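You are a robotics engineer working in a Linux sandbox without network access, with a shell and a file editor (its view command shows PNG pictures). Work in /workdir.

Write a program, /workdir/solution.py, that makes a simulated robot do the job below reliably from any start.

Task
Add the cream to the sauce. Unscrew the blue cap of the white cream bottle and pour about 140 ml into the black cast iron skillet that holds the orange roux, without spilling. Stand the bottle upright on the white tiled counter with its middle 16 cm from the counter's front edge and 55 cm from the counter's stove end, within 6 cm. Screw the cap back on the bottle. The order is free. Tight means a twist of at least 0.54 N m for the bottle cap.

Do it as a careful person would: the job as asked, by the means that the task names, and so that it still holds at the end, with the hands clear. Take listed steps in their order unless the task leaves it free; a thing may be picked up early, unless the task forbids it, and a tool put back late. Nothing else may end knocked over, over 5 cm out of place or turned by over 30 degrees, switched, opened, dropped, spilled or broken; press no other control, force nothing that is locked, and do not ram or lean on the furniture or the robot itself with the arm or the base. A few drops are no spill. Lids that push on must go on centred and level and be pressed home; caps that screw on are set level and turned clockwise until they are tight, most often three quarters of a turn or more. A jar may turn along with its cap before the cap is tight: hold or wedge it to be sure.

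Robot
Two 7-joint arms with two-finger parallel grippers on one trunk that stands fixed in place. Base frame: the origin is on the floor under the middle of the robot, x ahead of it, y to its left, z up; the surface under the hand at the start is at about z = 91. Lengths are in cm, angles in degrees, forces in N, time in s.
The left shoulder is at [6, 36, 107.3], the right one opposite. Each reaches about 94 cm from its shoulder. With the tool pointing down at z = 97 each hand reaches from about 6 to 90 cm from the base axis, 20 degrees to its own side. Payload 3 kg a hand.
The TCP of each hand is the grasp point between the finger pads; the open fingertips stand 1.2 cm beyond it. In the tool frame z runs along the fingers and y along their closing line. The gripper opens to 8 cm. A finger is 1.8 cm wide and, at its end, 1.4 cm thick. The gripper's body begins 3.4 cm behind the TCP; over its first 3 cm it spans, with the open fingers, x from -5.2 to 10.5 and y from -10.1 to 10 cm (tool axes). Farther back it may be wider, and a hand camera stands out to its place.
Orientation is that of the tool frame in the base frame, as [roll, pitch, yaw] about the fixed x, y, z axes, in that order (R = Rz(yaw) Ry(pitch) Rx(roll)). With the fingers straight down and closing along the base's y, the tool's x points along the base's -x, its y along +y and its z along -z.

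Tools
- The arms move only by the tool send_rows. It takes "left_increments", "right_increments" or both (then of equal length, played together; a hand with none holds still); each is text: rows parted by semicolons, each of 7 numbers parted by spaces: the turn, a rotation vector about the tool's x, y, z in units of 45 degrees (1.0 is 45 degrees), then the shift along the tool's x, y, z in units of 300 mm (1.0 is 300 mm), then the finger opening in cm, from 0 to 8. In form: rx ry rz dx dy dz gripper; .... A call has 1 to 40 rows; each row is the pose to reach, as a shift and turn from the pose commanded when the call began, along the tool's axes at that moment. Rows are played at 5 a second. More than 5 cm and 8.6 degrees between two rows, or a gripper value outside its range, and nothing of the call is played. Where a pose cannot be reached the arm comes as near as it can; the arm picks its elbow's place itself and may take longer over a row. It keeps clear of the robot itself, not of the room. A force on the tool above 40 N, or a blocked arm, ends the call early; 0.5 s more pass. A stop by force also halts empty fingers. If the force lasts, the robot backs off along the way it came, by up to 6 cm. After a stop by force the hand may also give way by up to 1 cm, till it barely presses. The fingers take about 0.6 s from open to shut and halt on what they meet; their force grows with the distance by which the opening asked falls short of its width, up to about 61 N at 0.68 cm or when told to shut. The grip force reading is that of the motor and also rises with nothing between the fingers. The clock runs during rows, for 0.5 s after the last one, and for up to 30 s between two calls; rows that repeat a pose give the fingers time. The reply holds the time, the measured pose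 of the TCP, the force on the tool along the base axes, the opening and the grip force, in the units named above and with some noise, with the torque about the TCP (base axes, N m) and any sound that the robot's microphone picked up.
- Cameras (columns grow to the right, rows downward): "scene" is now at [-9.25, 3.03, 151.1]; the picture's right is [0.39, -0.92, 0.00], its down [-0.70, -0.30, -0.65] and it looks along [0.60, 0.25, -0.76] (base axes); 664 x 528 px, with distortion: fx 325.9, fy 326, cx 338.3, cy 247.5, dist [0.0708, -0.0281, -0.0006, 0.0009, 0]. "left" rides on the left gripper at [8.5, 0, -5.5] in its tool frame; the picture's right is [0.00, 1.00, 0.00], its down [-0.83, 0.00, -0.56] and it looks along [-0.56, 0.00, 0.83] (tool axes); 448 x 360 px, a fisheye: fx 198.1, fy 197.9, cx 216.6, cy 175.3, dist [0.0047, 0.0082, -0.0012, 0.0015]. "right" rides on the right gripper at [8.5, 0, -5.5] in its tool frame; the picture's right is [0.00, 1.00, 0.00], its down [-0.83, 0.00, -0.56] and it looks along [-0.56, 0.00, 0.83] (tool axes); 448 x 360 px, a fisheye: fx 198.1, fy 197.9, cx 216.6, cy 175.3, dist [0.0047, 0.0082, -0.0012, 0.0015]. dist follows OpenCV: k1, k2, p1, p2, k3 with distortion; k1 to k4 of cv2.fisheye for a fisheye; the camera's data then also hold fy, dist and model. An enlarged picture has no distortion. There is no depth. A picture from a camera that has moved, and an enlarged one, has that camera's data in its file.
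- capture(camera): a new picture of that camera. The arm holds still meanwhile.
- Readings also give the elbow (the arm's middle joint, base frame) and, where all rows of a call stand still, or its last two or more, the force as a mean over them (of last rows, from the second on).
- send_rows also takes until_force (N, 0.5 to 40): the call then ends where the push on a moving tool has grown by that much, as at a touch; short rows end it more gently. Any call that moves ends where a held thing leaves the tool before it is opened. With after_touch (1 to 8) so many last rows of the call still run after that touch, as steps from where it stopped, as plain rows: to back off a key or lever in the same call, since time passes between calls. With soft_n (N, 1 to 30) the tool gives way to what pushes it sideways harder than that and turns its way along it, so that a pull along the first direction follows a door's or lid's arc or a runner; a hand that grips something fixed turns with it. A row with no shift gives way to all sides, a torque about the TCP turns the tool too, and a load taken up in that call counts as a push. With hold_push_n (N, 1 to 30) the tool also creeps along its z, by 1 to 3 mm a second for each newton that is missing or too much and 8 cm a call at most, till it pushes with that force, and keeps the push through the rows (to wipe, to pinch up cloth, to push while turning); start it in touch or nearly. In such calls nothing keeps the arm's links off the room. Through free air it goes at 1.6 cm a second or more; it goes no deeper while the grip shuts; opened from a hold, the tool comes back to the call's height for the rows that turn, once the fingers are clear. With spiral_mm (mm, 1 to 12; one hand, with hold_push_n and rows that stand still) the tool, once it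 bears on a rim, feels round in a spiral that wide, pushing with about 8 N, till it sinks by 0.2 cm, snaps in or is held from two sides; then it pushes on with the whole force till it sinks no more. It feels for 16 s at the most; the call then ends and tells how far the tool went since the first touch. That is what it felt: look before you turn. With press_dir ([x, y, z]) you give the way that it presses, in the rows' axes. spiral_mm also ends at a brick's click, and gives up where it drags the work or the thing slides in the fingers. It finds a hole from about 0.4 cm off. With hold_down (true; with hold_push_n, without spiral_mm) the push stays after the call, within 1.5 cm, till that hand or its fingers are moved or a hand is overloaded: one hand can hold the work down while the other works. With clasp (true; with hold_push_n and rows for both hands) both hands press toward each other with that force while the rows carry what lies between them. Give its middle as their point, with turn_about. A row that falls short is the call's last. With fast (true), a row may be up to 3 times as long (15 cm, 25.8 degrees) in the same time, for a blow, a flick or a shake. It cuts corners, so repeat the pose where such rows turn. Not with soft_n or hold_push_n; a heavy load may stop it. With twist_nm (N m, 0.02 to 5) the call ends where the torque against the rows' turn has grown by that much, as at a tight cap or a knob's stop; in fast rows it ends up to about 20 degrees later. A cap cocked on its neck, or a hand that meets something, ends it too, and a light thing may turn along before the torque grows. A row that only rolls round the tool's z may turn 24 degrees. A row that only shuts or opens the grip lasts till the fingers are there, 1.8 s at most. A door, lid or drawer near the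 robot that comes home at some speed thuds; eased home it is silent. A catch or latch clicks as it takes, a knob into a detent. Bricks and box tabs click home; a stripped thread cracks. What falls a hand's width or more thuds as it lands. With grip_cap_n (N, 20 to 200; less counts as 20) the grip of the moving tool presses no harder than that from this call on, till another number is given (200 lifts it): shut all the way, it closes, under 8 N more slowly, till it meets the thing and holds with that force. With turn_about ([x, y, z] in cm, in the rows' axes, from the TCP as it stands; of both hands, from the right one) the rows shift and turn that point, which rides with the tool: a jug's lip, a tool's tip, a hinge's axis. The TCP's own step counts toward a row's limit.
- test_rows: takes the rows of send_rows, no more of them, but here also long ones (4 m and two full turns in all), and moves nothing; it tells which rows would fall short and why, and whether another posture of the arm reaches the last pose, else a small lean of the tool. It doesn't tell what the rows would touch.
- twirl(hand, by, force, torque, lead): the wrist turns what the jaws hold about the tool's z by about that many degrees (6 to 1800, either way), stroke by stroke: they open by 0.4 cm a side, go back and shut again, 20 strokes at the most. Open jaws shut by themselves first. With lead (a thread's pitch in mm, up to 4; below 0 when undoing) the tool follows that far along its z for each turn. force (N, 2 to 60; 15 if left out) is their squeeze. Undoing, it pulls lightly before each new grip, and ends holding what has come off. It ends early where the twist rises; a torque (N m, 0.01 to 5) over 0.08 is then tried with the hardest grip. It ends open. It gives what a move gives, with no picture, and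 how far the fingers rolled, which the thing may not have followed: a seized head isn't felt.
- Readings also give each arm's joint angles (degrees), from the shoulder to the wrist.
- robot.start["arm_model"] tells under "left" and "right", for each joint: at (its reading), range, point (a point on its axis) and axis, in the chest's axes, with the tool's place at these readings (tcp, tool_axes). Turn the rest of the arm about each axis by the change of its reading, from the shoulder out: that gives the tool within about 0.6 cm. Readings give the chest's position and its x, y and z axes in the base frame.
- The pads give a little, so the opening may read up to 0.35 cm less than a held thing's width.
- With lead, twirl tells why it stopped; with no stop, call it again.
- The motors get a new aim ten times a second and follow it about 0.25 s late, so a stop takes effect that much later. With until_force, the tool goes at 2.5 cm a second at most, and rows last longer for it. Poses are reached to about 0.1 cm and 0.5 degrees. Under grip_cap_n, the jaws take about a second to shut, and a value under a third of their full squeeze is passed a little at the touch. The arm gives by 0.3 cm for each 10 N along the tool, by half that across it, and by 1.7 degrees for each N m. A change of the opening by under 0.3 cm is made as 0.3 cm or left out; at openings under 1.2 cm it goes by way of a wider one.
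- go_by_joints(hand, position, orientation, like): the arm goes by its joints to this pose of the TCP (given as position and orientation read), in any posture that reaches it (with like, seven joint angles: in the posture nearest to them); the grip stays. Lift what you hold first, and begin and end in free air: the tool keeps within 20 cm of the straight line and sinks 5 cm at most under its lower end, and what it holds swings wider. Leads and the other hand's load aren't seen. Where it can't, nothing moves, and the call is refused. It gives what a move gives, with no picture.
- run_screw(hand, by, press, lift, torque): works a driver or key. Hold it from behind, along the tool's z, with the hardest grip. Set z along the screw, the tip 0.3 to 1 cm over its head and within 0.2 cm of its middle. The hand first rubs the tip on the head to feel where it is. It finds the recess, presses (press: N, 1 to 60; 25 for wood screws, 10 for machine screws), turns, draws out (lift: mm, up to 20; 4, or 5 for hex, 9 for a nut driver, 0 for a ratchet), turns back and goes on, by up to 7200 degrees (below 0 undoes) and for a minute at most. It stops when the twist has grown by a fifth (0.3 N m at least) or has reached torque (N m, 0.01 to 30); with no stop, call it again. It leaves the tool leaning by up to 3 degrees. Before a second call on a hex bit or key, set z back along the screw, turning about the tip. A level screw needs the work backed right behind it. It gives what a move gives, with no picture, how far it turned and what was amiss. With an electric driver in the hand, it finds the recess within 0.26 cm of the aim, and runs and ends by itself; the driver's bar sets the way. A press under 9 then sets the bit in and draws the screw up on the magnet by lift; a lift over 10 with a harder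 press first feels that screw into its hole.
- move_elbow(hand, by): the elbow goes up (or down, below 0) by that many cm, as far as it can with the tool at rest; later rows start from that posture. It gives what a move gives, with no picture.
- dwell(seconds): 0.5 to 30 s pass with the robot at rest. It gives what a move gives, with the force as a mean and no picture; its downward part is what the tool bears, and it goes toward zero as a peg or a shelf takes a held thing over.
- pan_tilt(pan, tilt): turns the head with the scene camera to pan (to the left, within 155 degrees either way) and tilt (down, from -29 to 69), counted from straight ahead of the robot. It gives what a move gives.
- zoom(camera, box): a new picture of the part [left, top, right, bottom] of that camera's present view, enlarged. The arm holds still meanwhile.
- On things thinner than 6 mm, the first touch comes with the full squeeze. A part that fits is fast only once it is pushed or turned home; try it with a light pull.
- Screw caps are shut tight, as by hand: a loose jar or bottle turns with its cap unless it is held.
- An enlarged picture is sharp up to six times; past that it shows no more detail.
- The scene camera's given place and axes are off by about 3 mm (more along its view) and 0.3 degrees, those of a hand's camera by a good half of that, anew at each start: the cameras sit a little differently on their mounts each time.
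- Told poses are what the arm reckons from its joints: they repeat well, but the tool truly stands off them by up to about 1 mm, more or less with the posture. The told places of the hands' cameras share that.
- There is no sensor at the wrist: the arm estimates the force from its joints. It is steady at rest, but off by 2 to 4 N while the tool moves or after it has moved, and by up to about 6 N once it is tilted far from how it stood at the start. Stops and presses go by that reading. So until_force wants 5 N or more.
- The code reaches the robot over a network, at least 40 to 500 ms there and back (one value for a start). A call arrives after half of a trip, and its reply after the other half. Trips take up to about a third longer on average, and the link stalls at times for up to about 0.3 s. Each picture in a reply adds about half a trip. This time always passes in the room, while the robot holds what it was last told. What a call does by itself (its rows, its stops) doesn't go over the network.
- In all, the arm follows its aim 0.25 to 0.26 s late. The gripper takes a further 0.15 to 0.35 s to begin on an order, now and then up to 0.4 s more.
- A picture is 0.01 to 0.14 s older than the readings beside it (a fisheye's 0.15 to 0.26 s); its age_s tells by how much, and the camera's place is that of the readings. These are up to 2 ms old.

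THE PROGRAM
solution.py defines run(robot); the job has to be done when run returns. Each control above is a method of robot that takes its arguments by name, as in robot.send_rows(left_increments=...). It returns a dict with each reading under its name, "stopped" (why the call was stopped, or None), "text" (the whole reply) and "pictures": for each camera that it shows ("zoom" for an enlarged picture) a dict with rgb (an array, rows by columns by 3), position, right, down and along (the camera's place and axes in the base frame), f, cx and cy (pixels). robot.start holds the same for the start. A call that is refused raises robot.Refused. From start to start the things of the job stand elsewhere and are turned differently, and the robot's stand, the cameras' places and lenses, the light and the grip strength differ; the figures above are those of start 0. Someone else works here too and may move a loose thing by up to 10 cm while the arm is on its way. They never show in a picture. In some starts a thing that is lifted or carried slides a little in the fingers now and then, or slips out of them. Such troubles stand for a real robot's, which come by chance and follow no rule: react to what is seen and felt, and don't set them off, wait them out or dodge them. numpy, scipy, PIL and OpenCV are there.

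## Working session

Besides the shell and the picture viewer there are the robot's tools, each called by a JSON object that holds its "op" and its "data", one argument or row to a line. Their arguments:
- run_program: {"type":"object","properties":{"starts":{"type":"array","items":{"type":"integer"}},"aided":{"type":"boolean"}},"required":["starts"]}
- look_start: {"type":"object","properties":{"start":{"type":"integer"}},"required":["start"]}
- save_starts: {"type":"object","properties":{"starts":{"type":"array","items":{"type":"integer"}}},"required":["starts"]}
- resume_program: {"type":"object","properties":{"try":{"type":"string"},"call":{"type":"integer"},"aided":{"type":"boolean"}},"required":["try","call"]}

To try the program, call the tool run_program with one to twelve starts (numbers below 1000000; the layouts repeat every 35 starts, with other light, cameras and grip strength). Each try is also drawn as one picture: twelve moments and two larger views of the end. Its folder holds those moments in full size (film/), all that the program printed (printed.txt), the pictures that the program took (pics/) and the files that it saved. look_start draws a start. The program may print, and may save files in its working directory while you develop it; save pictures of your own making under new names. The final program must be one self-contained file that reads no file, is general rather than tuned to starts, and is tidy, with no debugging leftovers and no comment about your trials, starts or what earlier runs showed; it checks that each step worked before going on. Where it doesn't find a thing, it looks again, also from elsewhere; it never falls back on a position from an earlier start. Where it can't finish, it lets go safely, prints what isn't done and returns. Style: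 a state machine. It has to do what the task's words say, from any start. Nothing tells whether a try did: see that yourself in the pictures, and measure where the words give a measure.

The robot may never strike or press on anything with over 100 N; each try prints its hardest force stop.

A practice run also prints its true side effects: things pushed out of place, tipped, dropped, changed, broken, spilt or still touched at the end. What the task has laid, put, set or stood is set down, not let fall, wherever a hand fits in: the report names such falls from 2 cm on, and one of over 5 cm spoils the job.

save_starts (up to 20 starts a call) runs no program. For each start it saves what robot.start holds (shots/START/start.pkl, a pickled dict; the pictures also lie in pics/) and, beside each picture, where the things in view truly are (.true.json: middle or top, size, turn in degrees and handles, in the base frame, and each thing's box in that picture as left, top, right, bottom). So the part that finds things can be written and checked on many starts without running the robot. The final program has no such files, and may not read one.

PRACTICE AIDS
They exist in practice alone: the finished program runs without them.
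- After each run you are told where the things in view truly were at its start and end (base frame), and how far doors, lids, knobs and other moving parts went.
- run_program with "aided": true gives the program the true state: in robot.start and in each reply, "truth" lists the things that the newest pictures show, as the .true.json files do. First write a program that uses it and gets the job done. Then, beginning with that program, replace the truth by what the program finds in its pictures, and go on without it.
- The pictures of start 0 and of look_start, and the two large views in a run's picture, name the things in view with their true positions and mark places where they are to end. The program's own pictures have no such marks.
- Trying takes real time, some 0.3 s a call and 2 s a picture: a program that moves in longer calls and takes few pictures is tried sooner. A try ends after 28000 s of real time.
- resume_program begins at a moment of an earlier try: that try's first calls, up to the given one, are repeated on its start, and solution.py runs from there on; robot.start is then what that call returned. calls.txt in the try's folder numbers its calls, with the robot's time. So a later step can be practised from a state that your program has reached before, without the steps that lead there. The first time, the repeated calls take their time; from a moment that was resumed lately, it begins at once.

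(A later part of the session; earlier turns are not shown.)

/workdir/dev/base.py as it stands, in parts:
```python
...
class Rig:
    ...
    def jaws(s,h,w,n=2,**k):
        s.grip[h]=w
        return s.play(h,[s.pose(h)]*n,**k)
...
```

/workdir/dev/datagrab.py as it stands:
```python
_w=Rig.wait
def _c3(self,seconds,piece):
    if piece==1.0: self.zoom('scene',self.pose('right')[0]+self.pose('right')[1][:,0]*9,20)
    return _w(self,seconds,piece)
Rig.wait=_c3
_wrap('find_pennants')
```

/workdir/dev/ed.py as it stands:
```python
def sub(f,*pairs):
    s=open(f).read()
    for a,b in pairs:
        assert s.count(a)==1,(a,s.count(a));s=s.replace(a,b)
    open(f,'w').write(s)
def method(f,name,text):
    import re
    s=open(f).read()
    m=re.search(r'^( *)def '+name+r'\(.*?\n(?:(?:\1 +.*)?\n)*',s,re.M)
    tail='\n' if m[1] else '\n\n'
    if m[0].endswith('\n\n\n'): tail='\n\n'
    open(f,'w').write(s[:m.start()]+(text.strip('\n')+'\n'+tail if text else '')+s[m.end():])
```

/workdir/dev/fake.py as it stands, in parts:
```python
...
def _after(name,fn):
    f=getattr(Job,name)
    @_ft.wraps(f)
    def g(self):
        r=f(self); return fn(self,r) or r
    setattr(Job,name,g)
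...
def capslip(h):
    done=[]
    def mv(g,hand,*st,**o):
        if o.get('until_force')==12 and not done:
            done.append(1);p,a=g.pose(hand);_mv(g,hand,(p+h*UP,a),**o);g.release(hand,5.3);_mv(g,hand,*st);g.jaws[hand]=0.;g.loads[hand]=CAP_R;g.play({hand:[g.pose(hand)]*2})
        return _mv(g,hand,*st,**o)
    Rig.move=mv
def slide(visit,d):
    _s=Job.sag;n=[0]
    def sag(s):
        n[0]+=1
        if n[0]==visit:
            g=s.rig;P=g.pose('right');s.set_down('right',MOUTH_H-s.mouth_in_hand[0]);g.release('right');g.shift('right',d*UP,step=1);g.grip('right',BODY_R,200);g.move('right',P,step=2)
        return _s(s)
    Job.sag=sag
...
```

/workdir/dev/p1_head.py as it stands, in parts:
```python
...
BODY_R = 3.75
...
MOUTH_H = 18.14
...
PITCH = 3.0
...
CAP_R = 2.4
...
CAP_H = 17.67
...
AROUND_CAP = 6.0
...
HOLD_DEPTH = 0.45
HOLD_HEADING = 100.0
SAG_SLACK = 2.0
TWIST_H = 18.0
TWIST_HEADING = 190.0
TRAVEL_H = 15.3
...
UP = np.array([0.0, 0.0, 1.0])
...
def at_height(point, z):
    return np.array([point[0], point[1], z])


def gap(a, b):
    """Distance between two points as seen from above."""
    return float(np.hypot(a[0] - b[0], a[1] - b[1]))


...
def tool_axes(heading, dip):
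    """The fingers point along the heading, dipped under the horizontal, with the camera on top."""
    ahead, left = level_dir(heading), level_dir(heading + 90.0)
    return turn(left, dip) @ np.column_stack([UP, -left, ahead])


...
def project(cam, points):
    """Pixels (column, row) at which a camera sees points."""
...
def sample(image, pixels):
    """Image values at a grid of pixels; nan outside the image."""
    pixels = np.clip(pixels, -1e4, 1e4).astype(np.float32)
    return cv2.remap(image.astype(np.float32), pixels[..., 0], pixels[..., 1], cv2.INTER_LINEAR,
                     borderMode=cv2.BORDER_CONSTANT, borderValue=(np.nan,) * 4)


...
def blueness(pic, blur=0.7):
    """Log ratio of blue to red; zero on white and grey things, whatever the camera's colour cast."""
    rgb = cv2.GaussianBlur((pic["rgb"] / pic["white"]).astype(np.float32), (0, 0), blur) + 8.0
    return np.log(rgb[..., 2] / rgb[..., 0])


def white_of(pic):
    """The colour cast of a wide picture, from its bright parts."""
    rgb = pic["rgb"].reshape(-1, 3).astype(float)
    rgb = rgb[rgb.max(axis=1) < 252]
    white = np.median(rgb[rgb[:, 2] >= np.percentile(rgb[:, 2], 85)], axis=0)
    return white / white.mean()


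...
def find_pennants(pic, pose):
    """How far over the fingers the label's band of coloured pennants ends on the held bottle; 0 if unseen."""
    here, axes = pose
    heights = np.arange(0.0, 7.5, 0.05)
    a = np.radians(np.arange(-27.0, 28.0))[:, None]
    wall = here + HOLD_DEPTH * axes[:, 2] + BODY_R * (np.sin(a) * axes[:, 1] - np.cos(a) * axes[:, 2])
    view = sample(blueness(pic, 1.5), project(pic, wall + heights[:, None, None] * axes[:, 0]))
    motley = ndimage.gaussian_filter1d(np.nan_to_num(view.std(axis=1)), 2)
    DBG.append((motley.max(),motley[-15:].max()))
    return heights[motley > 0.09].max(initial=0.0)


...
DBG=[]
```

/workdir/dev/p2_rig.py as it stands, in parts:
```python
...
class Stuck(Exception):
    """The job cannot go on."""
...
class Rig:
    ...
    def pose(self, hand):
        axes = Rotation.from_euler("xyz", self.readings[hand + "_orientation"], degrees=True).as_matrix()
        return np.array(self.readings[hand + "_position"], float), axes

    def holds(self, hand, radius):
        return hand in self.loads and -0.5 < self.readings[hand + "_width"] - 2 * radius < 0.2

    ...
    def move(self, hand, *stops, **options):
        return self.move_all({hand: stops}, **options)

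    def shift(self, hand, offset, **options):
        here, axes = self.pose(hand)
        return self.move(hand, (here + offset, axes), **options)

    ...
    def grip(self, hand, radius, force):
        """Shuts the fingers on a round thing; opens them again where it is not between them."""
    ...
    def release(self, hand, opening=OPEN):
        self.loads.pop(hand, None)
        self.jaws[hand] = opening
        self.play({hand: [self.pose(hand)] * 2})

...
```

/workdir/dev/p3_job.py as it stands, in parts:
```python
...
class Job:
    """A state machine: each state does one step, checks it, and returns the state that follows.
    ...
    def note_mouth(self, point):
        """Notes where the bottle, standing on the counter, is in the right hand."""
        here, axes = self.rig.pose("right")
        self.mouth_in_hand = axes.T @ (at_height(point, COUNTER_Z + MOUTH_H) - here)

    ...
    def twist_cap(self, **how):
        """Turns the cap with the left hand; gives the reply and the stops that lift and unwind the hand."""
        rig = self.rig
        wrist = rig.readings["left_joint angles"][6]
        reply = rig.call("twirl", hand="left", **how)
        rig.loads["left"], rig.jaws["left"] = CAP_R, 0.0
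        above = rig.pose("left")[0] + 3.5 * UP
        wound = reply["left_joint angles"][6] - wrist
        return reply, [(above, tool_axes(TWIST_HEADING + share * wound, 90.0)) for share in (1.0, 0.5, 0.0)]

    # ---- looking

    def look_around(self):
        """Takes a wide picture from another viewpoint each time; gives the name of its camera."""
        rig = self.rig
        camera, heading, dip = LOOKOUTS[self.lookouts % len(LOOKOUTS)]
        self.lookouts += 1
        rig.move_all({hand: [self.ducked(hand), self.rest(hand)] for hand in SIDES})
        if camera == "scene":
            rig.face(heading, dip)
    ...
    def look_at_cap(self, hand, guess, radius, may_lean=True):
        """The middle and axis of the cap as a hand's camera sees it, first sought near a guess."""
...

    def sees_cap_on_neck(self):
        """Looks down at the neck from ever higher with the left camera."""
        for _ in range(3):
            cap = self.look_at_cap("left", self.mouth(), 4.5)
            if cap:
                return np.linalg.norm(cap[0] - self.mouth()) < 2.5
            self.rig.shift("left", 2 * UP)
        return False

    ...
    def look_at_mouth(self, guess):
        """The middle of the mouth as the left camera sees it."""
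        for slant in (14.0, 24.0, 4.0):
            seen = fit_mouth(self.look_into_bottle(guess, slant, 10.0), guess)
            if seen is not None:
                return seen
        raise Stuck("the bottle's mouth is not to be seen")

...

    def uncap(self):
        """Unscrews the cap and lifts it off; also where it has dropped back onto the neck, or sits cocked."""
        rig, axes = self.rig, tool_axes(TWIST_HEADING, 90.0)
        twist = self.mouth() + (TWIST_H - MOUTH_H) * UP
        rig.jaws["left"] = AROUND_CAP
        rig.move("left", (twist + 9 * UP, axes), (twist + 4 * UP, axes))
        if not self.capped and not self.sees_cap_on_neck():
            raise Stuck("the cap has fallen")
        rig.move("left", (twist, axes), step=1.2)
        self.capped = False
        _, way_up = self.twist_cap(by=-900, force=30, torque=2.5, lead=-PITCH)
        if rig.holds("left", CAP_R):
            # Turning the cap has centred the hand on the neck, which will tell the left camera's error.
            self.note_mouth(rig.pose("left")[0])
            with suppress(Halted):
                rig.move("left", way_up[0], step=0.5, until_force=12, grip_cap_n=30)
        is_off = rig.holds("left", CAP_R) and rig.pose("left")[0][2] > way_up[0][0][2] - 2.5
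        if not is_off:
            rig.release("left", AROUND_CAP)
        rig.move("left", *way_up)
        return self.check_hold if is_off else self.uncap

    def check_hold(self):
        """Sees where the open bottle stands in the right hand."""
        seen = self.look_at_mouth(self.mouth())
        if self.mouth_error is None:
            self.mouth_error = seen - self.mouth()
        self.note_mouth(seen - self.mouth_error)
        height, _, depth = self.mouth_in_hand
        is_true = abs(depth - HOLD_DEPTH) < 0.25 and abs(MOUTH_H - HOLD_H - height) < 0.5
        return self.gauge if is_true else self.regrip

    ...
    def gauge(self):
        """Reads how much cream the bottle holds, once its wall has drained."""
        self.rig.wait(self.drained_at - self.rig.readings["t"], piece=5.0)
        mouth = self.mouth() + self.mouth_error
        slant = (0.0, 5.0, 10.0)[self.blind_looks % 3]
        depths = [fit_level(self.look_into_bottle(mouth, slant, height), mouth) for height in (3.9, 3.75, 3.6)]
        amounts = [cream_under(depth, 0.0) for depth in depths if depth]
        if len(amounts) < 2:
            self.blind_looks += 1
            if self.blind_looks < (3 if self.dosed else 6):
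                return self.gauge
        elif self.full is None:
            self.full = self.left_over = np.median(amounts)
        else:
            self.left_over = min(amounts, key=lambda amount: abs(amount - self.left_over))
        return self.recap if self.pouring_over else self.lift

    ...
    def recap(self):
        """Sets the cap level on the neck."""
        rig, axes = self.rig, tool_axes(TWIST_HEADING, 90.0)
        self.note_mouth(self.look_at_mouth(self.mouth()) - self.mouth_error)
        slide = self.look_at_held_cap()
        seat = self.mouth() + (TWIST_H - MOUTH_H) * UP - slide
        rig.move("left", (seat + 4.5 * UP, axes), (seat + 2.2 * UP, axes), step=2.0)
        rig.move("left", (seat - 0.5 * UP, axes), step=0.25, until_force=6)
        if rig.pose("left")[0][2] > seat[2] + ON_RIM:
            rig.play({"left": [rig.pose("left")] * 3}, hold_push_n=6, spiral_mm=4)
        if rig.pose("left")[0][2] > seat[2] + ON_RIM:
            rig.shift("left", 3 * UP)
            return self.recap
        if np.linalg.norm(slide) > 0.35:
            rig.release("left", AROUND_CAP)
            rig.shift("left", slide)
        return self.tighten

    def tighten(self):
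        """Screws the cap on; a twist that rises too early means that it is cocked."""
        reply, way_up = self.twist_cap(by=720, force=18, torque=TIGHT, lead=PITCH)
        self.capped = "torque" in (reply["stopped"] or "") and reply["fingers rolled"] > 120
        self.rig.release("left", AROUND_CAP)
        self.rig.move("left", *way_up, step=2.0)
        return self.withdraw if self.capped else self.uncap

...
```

```bash
cd /workdir; for d in runs/02[0-7]_*; do grep -m1 -o "'mouth_error': array([^)]*)" $d/log.txt | sed 's/.*\[//; s/\].*//; s/,//g'; done | awk '{printf "%.2f ", sqrt($1*$1+$2*$2)}'; echo; for s in 1 3 7 2; do grep -B4 "find_pennants" runs/027_start$s/log.txt | grep -E "capture|crema|pennants" | cut -c1-150; done; ls runs/027_start3/pics | tr '\n' ' '; ls runs/027_start7/pics | tr '\n' ' '; for s in 1 4; do grep -A3 " twirl" runs/027_start$s/log.txt | cut -c1-140; done
```

```text
0.21 0.06 0.24 0.25 0.16 0.08 0.09 0.27 0.10 0.10 0.20 0.04 0.08 0.28 0.14 0.26 0.24 0.11 0.11 0.25 0.23 0.04 0.02 0.24 0.18 0.08 0.19 0.09 0.05 0.16 0.19 0.30 0.23 0.08 0.08 0.23 0.20 0.23 0.22 0.10 0.17 0.22 0.20 0.08 0.00 0.13 0.17 0.25 0.16 1.12 0.92 0.04 0.08 0.28 0.09 0.15 0.11 
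  #56 capture t=None wall=5 {'camera': 'right'}
       truth crema bottle [39.4, -16.2, 108.8] yaw -2.0 tilt 0
     find_pennants -> 6.300000000000001 [(np.float32(0.44339672), np.float32(0.02080441))]
  #60 capture t=None wall=7 {'camera': 'right'}
       truth crema bottle [49.3, 7.0, 108.8] yaw -22.0 tilt 0
     find_pennants -> 6.4 [(np.float32(0.45933464), np.float32(0.021514468))]
  #61 capture t=None wall=2 {'camera': 'right'}
       truth crema bottle [49.3, 7.0, 108.8] yaw -22.0 tilt 0
     find_pennants -> 6.45 [(np.float32(0.46062016), np.float32(0.021799855))]
  #44 capture t=None wall=17 {'camera': 'right'}
       truth crema bottle [33.4, -10.2, 103.6] yaw -30.0 tilt 1
     find_pennants -> 7.45 [(np.float32(0.12986608), np.float32(0.12986608))]
  #48 capture t=None wall=4 {'camera': 'right'}
       truth crema bottle [45.3, 16.9, 103.7] yaw -51.0 tilt 2
     find_pennants -> 7.1000000000000005 [(np.float32(0.3745513), np.float32(0.11083442))]
  #49 capture t=None wall=3 {'camera': 'right'}
       truth crema bottle [45.3, 16.9, 103.7] yaw -51.0 tilt 2
     find_pennants -> 7.1000000000000005 [(np.float32(0.37059107), np.float32(0.11124645))]
  #73 capture t=None wall=6 {'camera': 'right'}
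       truth crema bottle [38.4, -9.5, 104.3] yaw -131.0 tilt 0
     find_pennants -> 7.2 [(np.float32(0.10409751), np.float32(0.10409751))]
  #77 capture t=None wall=7 {'camera': 'right'}
       truth crema bottle [52.4, 14.2, 104.4] yaw -150.0 tilt 0
     find_pennants -> 6.75 [(np.float32(0.20742784), np.float32(0.09444786))]
  #78 capture t=None wall=6 {'camera': 'right'}
       truth crema bottle [52.4, 14.2, 104.4] yaw -150.0 tilt 0
     find_pennants -> 6.75 [(np.float32(0.20559596), np.float32(0.09366893))]
  #53 capture t=None wall=5 {'camera': 'right'}
       truth crema bottle [37.4, -15.6, 105.9] yaw -19.0 tilt 0
     find_pennants -> 2.85 [(np.float32(0.14966534), np.float32(0.06988863))]
  #54 capture t=None wall=4 {'camera': 'right'}
       truth crema bottle [37.4, -15.6, 105.9] yaw -19.0 tilt 0
     find_pennants -> 2.85 [(np.float32(0.15184548), np.float32(0.06994863))]
  #76 capture t=None wall=6 {'camera': 'right'}
       truth crema bottle [37.5, -15.6, 108.7] yaw -19.0 tilt 0
     find_pennants -> 5.95 [(np.float32(0.30478477), np.float32(0.01558062))]
  #80 capture t=None wall=4 {'camera': 'right'}
       truth crema bottle [49.3, 0.5, 108.7] yaw -39.0 tilt 0
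     find_pennants -> 6.0 [(np.float32(0.3389448), np.float32(0.025434814))]
  #81 capture t=None wall=3 {'camera': 'right'}
       truth crema bottle [49.3, 0.5, 108.7] yaw -39.0 tilt 0
     find_pennants -> 6.0 [(np.float32(0.34060556), np.float32(0.02613297))]
000_left.json 000_left.png 000_right.json 000_right.png 000_scene.json 000_scene.png 001_zoom.json 001_zoom.png 004_zoom.json 004_zoom.png 006_zoom.json 006_zoom.png 011_scene.json 011_scene.png 020_zoom.json 020_zoom.png 023_zoom.json 023_zoom.png 037_zoom.json 037_zoom.png 039_zoom.json 039_zoom.png 042_zoom.json 042_zoom.png 044_zoom.json 044_zoom.png 048_scene.json 048_scene.png 057_right.json 057_right.png 060_scene.json 060_scene.png 061_right.json 061_right.png 062_right.json 062_right.png 068_zoom.json 068_zoom.png 073_zoom.json 073_zoom.png 079_zoom.json 079_zoom.png 081_zoom.json 081_zoom.png 083_zoom.json 083_zoom.png 085_zoom.json 085_zoom.png 086_zoom.json 086_zoom.png 099_zoom.json 099_zoom.png 000_left.json 000_left.png 000_right.json 000_right.png 000_scene.json 000_scene.png 001_zoom.json 001_zoom.png 005_scene.json 005_scene.png 006_zoom.json 006_zoom.png 009_scene.json 009_scene.png 010_zoom.json 010_zoom.png 013_scene.json 013_scene.png 014_zoom.json 014_zoom.png 018_right.json 018_right.png 019_zoom.json 019_zoom.png 023_left.json 023_left.png 024_zoom.json 024_zoom.png 028_scene.json 028_scene.png 029_zoom.json 029_zoom.png 032_scene.json 032_scene.png 033_zoom.json 033_zoom.png 036_zoom.json 036_zoom.png 038_zoom.json 038_zoom.png 043_scene.json 043_scene.png 054_zoom.json 054_zoom.png 057_zoom.json 057_zoom.png 070_zoom.json 070_zoom.png 073_zoom.json 073_zoom.png 075_zoom.json 075_zoom.png 077_zoom.json 077_zoom.png 081_scene.json 081_scene.png 089_right.json 089_right.png 093_scene.json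 093_scene.png 094_right.json 094_right.png 095_right.json 095_right.png 101_zoom.json 101_zoom.png 106_zoom.json 106_zoom.png 111_zoom.json 111_zoom.png 114_zoom.json 114_zoom.png 116_zoom.json 116_zoom.png 118_zoom.json 118_zoom.png 119_zoom.json 119_zoom.png 133_zoom.json 133_zoom.png   #24 twirl t=82.7 wall=90 {'hand': 'left', 'by': -900, 'force': 30, 'torque': 2.5, 'lead': -3.0}
       left [39.3, -16.01, 109.86] z [-0.01  0.   -1.  ] F [1.3, 0.9, 0.9] T [-0.3, 0.03, -0.04] w 4.64 26.5 q [ 32  13  27 100  -6  70  91]
       right [39.42, -16.7, 97.55] z [-0.17  0.99  0.  ] F [0.1, 1.2, 0.0] T [0.13, -0.06, 0.07] w 7.32 57.2 q [ 10   6 -12 152  79  96  22]
       !! ['fingers rolled: -380.0', 'strokes: 3', 'stopped: it has come off its thread and is still held']
--
  #34 twirl t=162.0 wall=180 {'hand': 'left', 'by': -900, 'force': 30, 'torque': 2.5, 'lead': -3.0}
       left [39.33, -15.92, 110.82] z [ 0.01  0.   -1.  ] F [3.1, 1.8, -2.4] T [-0.1, 0.21, 0.04] w 4.64 57.0 q [29 12 31 99 -7 70  4] el [ 
       right [39.4, -16.69, 97.56] z [-0.21  0.98 -0.  ] F [0.7, -1.9, 2.6] T [0.32, 0.04, 0.13] w 7.16 57.0 q [ 10   7 -12 150  77  97  22]
       !! ['fingers rolled: -527.0', 'strokes: 5', 'stopped: it has come off its thread and is still held']
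--
  #79 twirl t=242.9 wall=98 {'hand': 'left', 'by': 720, 'force': 18, 'torque': 0.9, 'lead': 3.0}
       left [37.73, -15.53, 109.19] z [-0. -0. -1.] F [1.2, -0.4, -0.1] T [-0.04, 0.14, 0.16] w 7.12 0.1 q [   4   17   60  103  -15   69 -1
       right [37.85, -16.68, 97.59] z [-0.17  0.99 -0.  ] F [0.2, -0.7, -0.1] T [-0.1, -0.02, 0.2] w 7.16 55.9 q [  8   4 -11 154  78  95  2
       !! ['fingers rolled: 254.0', 'strokes: 3', 'stopped: the twist at the wrist rose to the torque asked for']
  #24 twirl t=86.1 wall=100 {'hand': 'left', 'by': -900, 'force': 30, 'torque': 2.5, 'lead': -3.0}
       left [38.01, -20.24, 109.97] z [ 0.01 -0.   -1.  ] F [0.5, -1.4, -0.9] T [0.29, 0.09, 0.04] w 4.68 25.9 q [37 18 27 92 -9 71 96] el [
       right [38.06, -20.64, 97.54] z [-0.18  0.98 -0.  ] F [-3.7, -0.3, -1.5] T [0.44, -0.2, -0.96] w 7.36 54.0 q [  5   5 -14 153  72  98 
       !! ['fingers rolled: -380.0', 'strokes: 3', 'stopped: it has come off its thread and is still held']
--
  #34 twirl t=111.7 wall=27 {'hand': 'left', 'by': -900, 'force': 30, 'torque': 2.5, 'lead': -3.0}
       left [38.13, -20.4, 110.45] z [-0.05  0.22 -0.98] F [0.1, -5.1, 0.4] T [0.47, 0.16, 0.09] w 3.48 25.1 q [ 42  29  27  74 -15  92  77]
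       right [38.03, -20.5, 97.64] z [-0.18  0.98 -0.01] F [-4.7, 3.9, 2.8] T [0.01, -0.39, -0.86] w 7.36 54.1 q [  5   4 -14 153  72  98  2
       !! ['fingers rolled: 0.0', 'strokes: 0', 'stopped: the jaws are shut, and hold nothing']
--
  #40 twirl t=139.7 wall=70 {'hand': 'left', 'by': -900, 'force': 30, 'torque': 2.5, 'lead': -3.0}
       left [37.84, -20.19, 109.79] z [ 0.01  0.   -1.  ] F [-0.4, -0.9, -1.3] T [0.14, -0.08, -0.01] w 4.72 30.5 q [40 18 23 93 -8 71 95] e
       right [38.08, -20.62, 97.56] z [-0.18  0.98  0.  ] F [-3.8, 1.4, -1.9] T [0.49, -0.23, -0.92] w 7.36 52.9 q [  5   5 -14 153  72  98 
       !! ['fingers rolled: -200.0', 'strokes: 2', 'stopped: it has come off its thread and is still held']
--
  #76 twirl t=221.2 wall=130 {'hand': 'left', 'by': 720, 'force': 18, 'torque': 0.9, 'lead': 3.0}
       left [37.76, -20.47, 109.08] z [-0.01  0.   -1.  ] F [-2.6, -1.1, 0.2] T [0.2, -0.19, 0.11] w 7.18 0.0 q [  13   28   59   92  -25   
       right [38.13, -20.84, 97.86] z [-0.17  0.99  0.  ] F [-4.2, 0.7, -6.0] T [0.45, -0.16, -0.94] w 7.38 53.7 q [  4   4 -14 153  72  98 
       !! ['fingers rolled: 243.0', 'strokes: 4', 'stopped: the twist at the wrist rose to the torque asked for']
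```

```bash
cd /workdir; python3 - <<'E'
import cv2,numpy as np,glob
fs=['runs/027_start3/pics/057_right.png','runs/027_start3/pics/061_right.png','runs/027_start7/pics/089_right.png','runs/027_start7/pics/094_right.png']+sorted(glob.glob('runs/027_start2/pics/*_right.png'))[-5:-2:2]
ims=[cv2.imread(f) for f in fs];print(fs)
cv2.imwrite('m.png',np.vstack([np.hstack(ims[:3]),np.hstack(ims[3:])]))
E
awk '/STATE lift/,/STATE pour/' runs/027_start3/log.txt | grep -v "truth" | cut -c1-130 | head -24
```

```text
['runs/027_start3/pics/057_right.png', 'runs/027_start3/pics/061_right.png', 'runs/027_start7/pics/089_right.png', 'runs/027_start7/pics/094_right.png', 'runs/027_start2/pics/068_right.png', 'runs/027_start2/pics/094_right.png']
STATE lift 08:11:02 t 99.6 {'cap': array([ 33.43, -10.19, 108.67]), 'mouth_in_hand': array([11.64,  0.04,  0.3 ]), 'mouth_error': 
  #35 send_rows t=104.1 wall=13 {}
       left [37.78, 42.83, 118.89] z [ 0.  0. -1.] F [0.9, 1.7, -0.8] T [-0.17, -0.07, 0.13] w 4.75 30.0 q [ -2 -43  -7 140  -5  8
  #36 pan_tilt t=105.3 wall=6 {'pan': 37.8749836510982, 'tilt': 52.0}
  #37 capture t=None wall=6 {'camera': 'scene'}
     fit_skillet -> (array([29.25, 22.75, 95.5 ]), np.float64(280.0)) [0.5400000214576721]
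  #38 send_rows t=108.1 wall=7 {}
       right [33.58, -10.56, 106.27] z [-0.18  0.98  0.  ] F [5.0, -0.5, -2.2] T [-0.02, 0.19, 0.02] w 7.34 60.9 q [ 26 -20 -16 16
  #39 send_rows t=114.5 wall=16 {'until_force': 8}
       right [33.6, -10.55, 97.5] z [-0.18  0.98  0.  ] F [4.5, -2.1, -0.9] T [0.08, 0.2, 0.07] w 7.34 60.8 q [ 26  -1 -17 161  89
       !! ["stopped in row 28 (right hand): the force on the tool changed by as much as was asked; the commanded pose now lies on 
  #40 send_rows t=116.1 wall=8 {}
       right [33.6, -10.55, 97.5] z [-0.18  0.98  0.  ] F [4.5, -2.1, 2.2] T [0.02, 0.23, 0.07] w 7.99 0.1 q [ 26  -1 -17 161  89 
  #41 send_rows t=117.8 wall=3 {}
       right [33.57, -10.56, 99.1] z [-0.18  0.98  0.  ] F [4.8, -1.5, 2.5] T [0.01, 0.27, 0.05] w 7.99 0.1 q [ 26  -4 -17 162  88
  #42 send_rows t=119.8 wall=5 {'grip_cap_n': 200}
       right [33.57, -10.56, 99.09] z [-0.18  0.98  0.  ] F [4.9, -1.6, 2.5] T [0.04, 0.26, 0.05] w 7.37 60.6 q [ 26  -4 -17 162  
  #43 send_rows t=122.4 wall=6 {}
       right [33.56, -10.63, 106.25] z [-0.18  0.98 -0.  ] F [4.7, -3.4, -1.5] T [0.03, 0.2, 0.0] w 7.32 60.9 q [ 25 -20 -16 164  
  #44 capture t=None wall=17 {'camera': 'right'}
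     find_pennants -> 7.45 [(np.float32(0.12986608), np.float32(0.12986608))]
  #45 send_rows t=126.1 wall=12 {}
       right [45.32, 16.47, 106.36] z [0.17 0.99 0.  ] F [4.1, -0.2, -3.2] T [0.17, 0.22, 0.1] w 7.32 61.0 q [ 42  10   4 127 137 
  #46 pan_tilt t=127.4 wall=3 {'pan': 37.8749836510982, 'tilt': 52.0}
```

View /workdir/m.png

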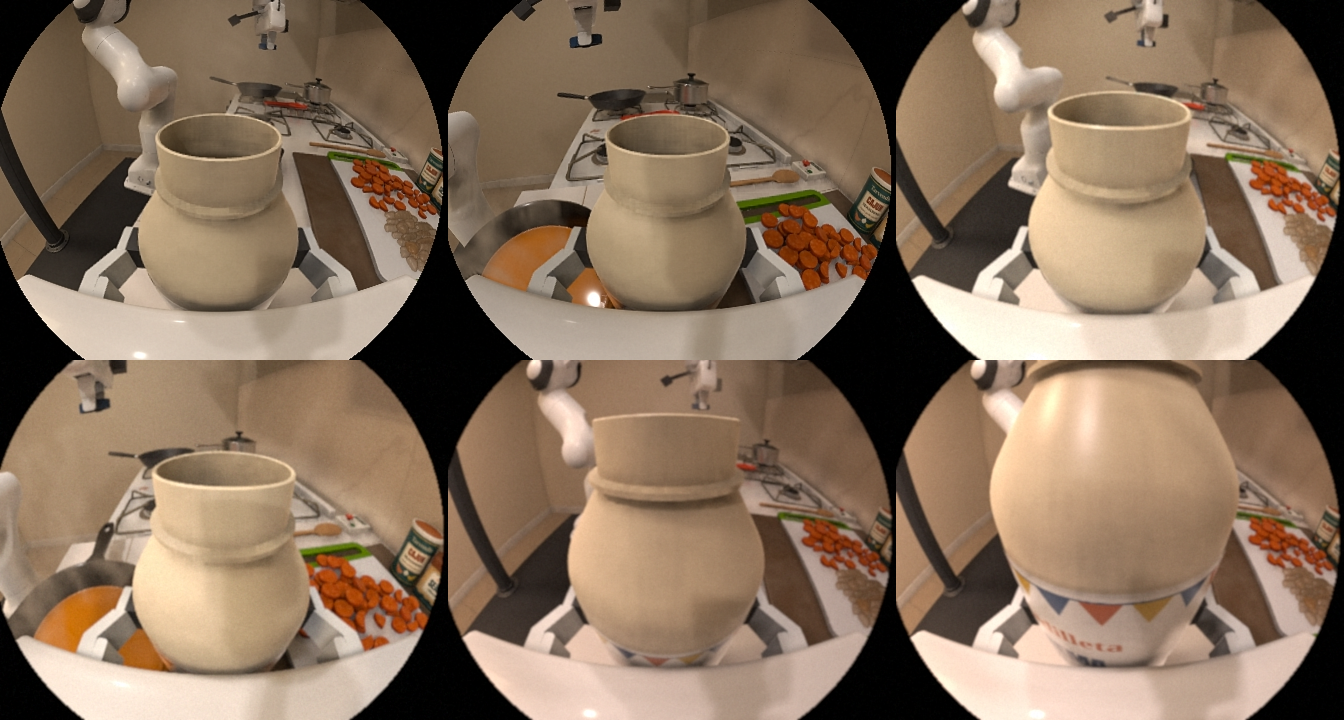

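```bash
cd /workdir/dev; cat t28.py; cat > t31.py <<'E'
exec(open('p1_head.py').read())
import glob,json,re,sys
from PIL import Image
def load(f):
    p=json.load(open(f[:-3]+'json'));p={k:(np.array(v,float) if isinstance(v,list) else v) for k,v in p.items()};p['rgb']=np.array(Image.open(f).convert('RGB'));return p
for d in sorted(sum([glob.glob('../runs/'+a) for a in sys.argv[1:]],[])):
    fs=sorted(glob.glob(d+'/pics/*_right.png'));w=white_of(load(fs[0]));out=[]
    for f in fs[1:]:
        pic=load(f);pic['white']=w
        M=np.array([[0,1,0],[-.829,0,-.559],[-.559,0,.829]]).T
        axes=np.column_stack([pic[k] for k in('right','down','along')])@M.T;here=pic['position']-axes@[8.5,0,-5.5]
        if abs(here[2]-106.3)>1.2: continue
        heights = np.arange(0.0, 7.5, 0.05)
        a = np.radians(np.arange(-30.0, 31.0))[:, None]
        wall = here + HOLD_DEPTH * axes[:, 2] + BODY_R * (np.sin(a) * axes[:, 1] - np.cos(a) * axes[:, 2])
        view = np.nan_to_num(sample(blueness(pic, 1.5), project(pic, wall + heights[:, None, None] * axes[:, 0])))
        s=view.max(axis=1)-np.median(view[heights>2.5])
        out.append('%.1f:%.2f/%.2f@%.1f'%(find_pennants(pic,(here,axes)),view.max(),s.max(),heights[s.argmax()]))
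    print(d[8:],' '.join(out[:5]))
E
python3 t31.py '02[1-7]_*'
```

```text
from p1_head import *
import pickle,glob,json,re
from PIL import Image
C=np.array([[0,1,0],[-.83,0,-.56],[-.56,0,.83]]).T;C/=np.linalg.norm(C,axis=0)
def load(f):
    p={k:(np.array(v) if isinstance(v,list) else v) for k,v in json.load(open(f[:-4]+'.json')).items()};p['rgb']=np.array(Image.open(f).convert('RGB'));return p
for d in sorted(glob.glob('../runs/022_*')):
    fs=sorted(glob.glob(d+'/pics/*right.png'));w=white_of(load(fs[0]));o=[];DBG.clear()
    for f in fs[1:8]:
        p=load(f);p['white']=w;ax=np.column_stack([p['right'],p['down'],p['along']])@C.T
        o.append('%.2f'%find_pennants(p,(p['position']-ax@[8.5,0,-5.5],ax)))
    z=[pickle.load(open(f,'rb')) for f in sorted(glob.glob(d+'/z_*.pkl'))];z=[q for q in z if q['who'][0]=='_c3']
    s=open(d+'/log.txt').read()
    print(d[-2:],*o,np.min(DBG,0)[0].round(2),np.max(DBG,0)[1].round(2),[np.degrees(np.arccos(q['poses']['right'][1][2,0])).round(2) for q in z],re.findall(r"'tilt': ([\d.]+), 'brim",s)[-1:])
for d in sorted(glob.glob('../runs/02[12]_*')):
    s=open(d+'/log.txt').read();t=s[s.find('STATE pour'):];t=t[:t.find('STATE stand')]
    print(d[8:],re.findall(r"fit_mouth -> \[ *\S+ +\S+ +([\d.]+)",s)[:4],re.findall(r"(?:send_rows|dwell) t=([\d.]+)",t)[-7:])
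021_start14 5.7:0.34/0.42@5.5 5.8:0.38/0.46@5.6 5.7:0.35/0.43@5.5
021_start16 5.6:0.33/0.41@5.4 5.6:0.38/0.45@5.3 5.6:0.35/0.43@5.4
021_start19 4.9:0.31/0.47@4.6 4.9:0.36/0.50@4.6 4.9:0.31/0.47@4.6
021_start21 5.7:0.31/0.40@5.2 5.5:0.35/0.44@5.1 5.5:0.30/0.40@5.1
021_start22 5.1:0.28/0.35@4.8 5.3:0.30/0.36@5.1 5.4:0.27/0.33@5.1
021_start24 5.5:0.33/0.41@5.2 5.5:0.37/0.46@5.2 5.5:0.34/0.42@5.2
021_start28 5.7:0.34/0.43@5.4 5.7:0.42/0.49@5.4 5.7:0.35/0.44@5.4
021_start31 5.2:0.26/0.38@4.8 4.5:0.29/0.45@3.9 4.5:0.23/0.40@3.9
021_start32 5.7:0.38/0.45@5.5 5.8:0.47/0.54@5.5 5.7:0.37/0.44@5.5
021_start33 5.7:0.35/0.42@5.5 5.7:0.41/0.48@5.5 5.7:0.36/0.43@5.5
021_start34 5.4:0.29/0.39@5.1 5.4:0.34/0.43@5.1 5.0:0.28/0.43@4.7
021_start4 5.3:0.36/0.49@5.1 5.3:0.40/0.51@5.1 5.6:0.39/0.48@5.4
022_start35 5.6:0.38/0.44@5.5 5.7:0.40/0.47@5.5 5.7:0.40/0.47@5.4 5.7:0.38/0.44@5.5 5.7:0.40/0.47@5.5
022_start36 5.8:0.33/0.42@5.6 5.8:0.41/0.52@5.5 5.8:0.41/0.52@5.6 5.8:0.34/0.43@5.6 5.8:0.41/0.52@5.5
022_start37 4.8:0.26/0.41@4.5 4.8:0.34/0.51@4.3 4.8:0.34/0.51@4.5
022_start38 5.1:0.26/0.34@4.7 5.1:0.40/0.52@4.7 5.1:0.40/0.52@4.7
022_start39 5.6:0.36/0.43@5.2 5.6:0.42/0.51@5.2 5.6:0.40/0.50@5.2
022_start40 5.2:0.30/0.41@5.1 5.2:0.40/0.54@5.0 5.2:0.40/0.54@5.0
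022_start41 5.3:0.25/0.33@5.1 5.3:0.28/0.36@5.0 5.3:0.29/0.36@5.0
022_start42 5.6:0.28/0.36@5.4 5.6:0.32/0.40@5.1 5.6:0.34/0.41@5.2
022_start43 5.7:0.34/0.41@5.5 5.7:0.42/0.51@5.5 5.7:0.41/0.50@5.5 5.7:0.34/0.40@5.5 5.7:0.42/0.51@5.5
022_start44 5.5:0.29/0.35@5.3 5.5:0.31/0.38@5.3 5.5:0.32/0.38@5.3
022_start45 6.0:0.38/0.46@5.7 6.0:0.45/0.57@5.6 6.0:0.45/0.57@5.6 5.5:0.33/0.45@5.2 5.5:0.41/0.57@5.2
022_start46 5.6:0.33/0.41@5.2 5.6:0.40/0.49@5.2 5.6:0.40/0.50@5.2
023_start39 5.6:0.33/0.42@5.2 5.4:0.42/0.55@5.1 5.4:0.42/0.56@5.1
023_start41 5.2:0.26/0.33@5.1 5.2:0.28/0.35@5.1 5.2:0.27/0.34@5.1
023_start42 5.5:0.28/0.36@5.3 5.5:0.34/0.41@5.1 5.5:0.34/0.42@5.1
023_start44 5.7:0.34/0.39@5.6 5.7:0.35/0.42@5.6 5.7:0.33/0.40@5.6
024_start39 
024_start41 
024_start42 
024_start44 
025_start44 5.5:0.34/0.38@5.3
026_start39 5.7:0.36/0.44@5.3 5.6:0.44/0.56@5.2 5.9:0.48/0.59@5.6
026_start41 5.5:0.29/0.35@5.2 5.5:0.32/0.38@5.1 5.5:0.32/0.39@5.1
026_start42 5.5:0.26/0.35@5.3 5.5:0.29/0.37@5.3 5.5:0.31/0.38@5.3
026_start44 5.6:0.30/0.36@5.4 5.6:0.33/0.40@5.4 5.6:0.32/0.39@5.5
027_start0 
027_start1 6.4:0.45/0.51@6.1 6.4:0.50/0.63@6.1 6.4:0.50/0.63@6.1
027_start2 2.6:0.14/0.32@2.4 2.6:0.15/0.32@2.4 5.6:0.33/0.42@5.4 5.6:0.39/0.50@5.3 5.6:0.39/0.50@5.3
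027_start3 7.5:0.03/0.21@6.6 6.9:0.04/0.24@6.8 7.0:0.04/0.24@6.6
027_start4 5.1:0.27/0.41@4.4 5.1:0.32/0.48@4.4 5.1:0.31/0.48@4.4
027_start5 5.2:0.30/0.43@5.1 5.2:0.38/0.53@5.0 5.2:0.38/0.53@5.0
027_start6 5.5:0.41/0.48@5.4 5.5:0.32/0.41@5.2 5.5:0.31/0.40@5.2
027_start7 7.2:0.02/0.18@6.5 6.9:0.04/0.20@7.5 6.9:0.04/0.20@7.5
```

```bash
cd /workdir/dev; python3 - <<'E'
from ed import *
sub('p1_head.py',("np.arange(-27.0, 28.0)","np.arange(-30.0, 31.0)"),
("""    motley = ndimage.gaussian_filter1d(np.nan_to_num(view.std(axis=1)), 2)
    DBG.append((motley.max(),motley[-15:].max()))
    return heights[motley > 0.09].max(initial=0.0)""","""    return heights[(view.std(axis=1) > 0.09) & (view.max(axis=1) > 0.12)].max(initial=0.0)"""),
("band of coloured pennants","band of red and blue pennants"))
method('p3_job.py','sees_cap_on_neck','')
method('p3_job.py','uncap','''
    def uncap(self):
        """Unscrews the cap and lifts it off."""
        rig, axes = self.rig, tool_axes(TWIST_HEADING, 90.0)
        twist = self.mouth() + (TWIST_H - MOUTH_H) * UP
        rig.jaws["left"] = AROUND_CAP
        rig.move("left", (twist + 9 * UP, axes), (twist + 4 * UP, axes))
        rig.move("left", (twist, axes), step=1.2)
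        self.capped = False
        _, way_up = self.twist_cap(by=-900, force=30, torque=2.5, lead=-PITCH)
        if gap(rig.pose("left")[0], twist) < 0.7:
            # Turning the cap has centred the hand on the neck, which will tell the left camera's error.
            self.note_mouth(rig.pose("left")[0])
        is_off = self.draw_cap()
        rig.move("left", *way_up)
        return self.check_hold if is_off else self.retake_cap

    def retake_cap(self):
        """Takes the cap that has stayed on the neck or has dropped back onto it."""
        rig, axes = self.rig, tool_axes(TWIST_HEADING, 90.0)
        mouth = self.mouth()
        rig.release("left", AROUND_CAP)
        rig.move("left", (at_height(rig.pose("left")[0], mouth[2] + 4), axes), (mouth + 4 * UP, axes))
        cap = self.look_at_cap("left", mouth, 4.5)
        if not cap or np.linalg.norm(cap[0] - mouth) > 2.0:
            raise Stuck("the cap has fallen")
        rig.move("left", (at_height(mouth, cap[0][2] + TWIST_H - CAP_H), axes), step=0.5, until_force=12)
        if not rig.grip("left", CAP_R, 30):
            return self.retake_cap
        return self.check_hold if self.draw_cap() else self.uncap
''')
sub('p3_job.py',
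('''            rig.release("left", AROUND_CAP)
            return self.uncap
        for hand in set''','''            return self.retake_cap
        for hand in set'''),
('''    # ---- looking
''','''    def draw_cap(self):
        """Lifts the held cap off the neck; lets go of it where it does not come."""
        rig = self.rig
        start = rig.pose("left")[0][2]
        if rig.holds("left", CAP_R):
            rig.shift("left", 3.5 * UP, step=0.5, until_force=12, grip_cap_n=30)
        if rig.pose("left")[0][2] < start + 1.0:
            rig.release("left", AROUND_CAP)
        return rig.holds("left", CAP_R)

    # ---- looking
'''),
('''            rig.shift("left", slide)
        return self.tighten''','''            rig.shift("left", slide)
            rig.grip("left", CAP_R, 30)
        return self.tighten if rig.holds("left", CAP_R) else self.retake_cap'''),
('''            self.mouth_error = seen - self.mouth()
''','''            self.mouth_error = np.clip(seen - self.mouth(), -CAMERA_ERROR, CAMERA_ERROR)
'''),
('''        mouth = self.mouth() + self.mouth_error
''','''        mouth = self.look_at_mouth(self.mouth()) if self.blind_looks else self.mouth() + self.mouth_error
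'''))
sub('p1_head.py',("SAG_SLACK = 2.0\n","SAG_SLACK = 2.0\nCAMERA_ERROR = 0.4\n"))
E
cd ..; for d in runs/02[0-7]_*; do grep -m1 -o "'mouth_error': array([^)]*)" $d/log.txt | sed 's/.*\[//; s/\].*//; s/,//g'; done | awk '{printf "%.2f ", $3}'; echo; python3 - <<'E'
import glob,re,numpy as np
o=[]
for d in sorted(glob.glob('runs/02[0-7]_*')):
    s=open(d+'/log.txt').read()
    m=re.search(r"left \[([^\]]*)\][^\n]*\n  #\d+ twirl[^\n]*\n +left \[([^\]]*)\]",s)
    if m: a,b=(np.array(eval(x)) for x in m.groups());o.append(np.hypot(*(a-b)[:2]))
print(np.round(sorted(o),2))
E
```

```text
0.26 -0.20 0.28 0.31 -0.06 0.33 -0.01 -0.35 0.24 -0.06 -0.04 0.05 0.17 -0.03 0.24 0.27 0.28 0.33 0.20 -0.17 0.26 -0.02 0.37 0.28 -0.12 0.11 0.03 -0.27 -0.12 -0.07 -0.05 0.15 -0.00 0.17 0.03 -0.10 -0.11 -0.08 0.16 0.16 -0.11 -0.06 0.16 0.17 0.00 -0.10 -0.08 0.16 0.19 0.09 0.06 0.04 0.26 0.27 0.03 -0.02 -0.17 
[0.01 0.01 0.01 0.02 0.03 0.03 0.05 0.05 0.05 0.06 0.06 0.06 0.07 0.07
 0.07 0.08 0.08 0.08 0.09 0.09 0.09 0.11 0.12 0.12 0.12 0.12 0.12 0.12
 0.12 0.13 0.13 0.13 0.13 0.13 0.13 0.14 0.14 0.15 0.15 0.15 0.15 0.16
 0.16 0.16 0.17 0.17 0.17 0.17 0.18 0.18 0.19 0.2  0.21 0.22 0.24 0.36]
```

```bash
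cd /workdir/dev; python3 - <<'E'
from ed import *
sub('p3_job.py',("return self.withdraw if self.capped else self.uncap","return self.withdraw if self.capped else self.retake_cap"))
E
cat >> fake.py <<'E'
def capslide(v):
    def fn(s,r): pass
    _d=Job.draw_cap
    def d(s):
        g=s.rig
        if not hasattr(s,'x'): s.x=1;g.release('left',6.);g.shift('left',g.pose('left')[1]@v);g.grip('left',CAP_R,30)
        return _d(s)
    Job.draw_cap=d
def badtight():
    def fn(s,r):
        if s.visits['tighten']==1: s.capped=False; return s.retake_cap
    _after('tighten',fn)
def leftcarry():
    def fn(s,r): s.rig.shoulders['right']=s.rig.shoulders['right']+[0,-15,0]
    _after('survey',fn)
    def fn2(s,r): s.rig.shoulders['right']=s.rig.shoulders['left']*[1,-1,1]
    _after('carry',fn2)
E
(cat p1_head.py p2_rig.py p3_job.py p9_dev.py datagrab.py fake.py; cat <<'E'
PLAN={0:lambda:capslip(1.5),1:lambda:capslip(3.0),2:lambda:capslide([.7,0,0]),3:lambda:(slide(1,3.6),capslide([-.5,0,-.4])),
 4:lambda:capslip(2.2),5:lambda:badtight(),6:lambda:capslide([0,0,-.6]),7:lambda:slide(1,4.5)}
E
) > ../solution.py; grep -l "STATE carry" ../runs/02*/log.txt | while read f; do grep -A8 "STATE carry" $f | grep -m1 -oE "^ +(left|right) "; done | sort | uniq -c
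```

```text
     19        left 
     37        right 
```

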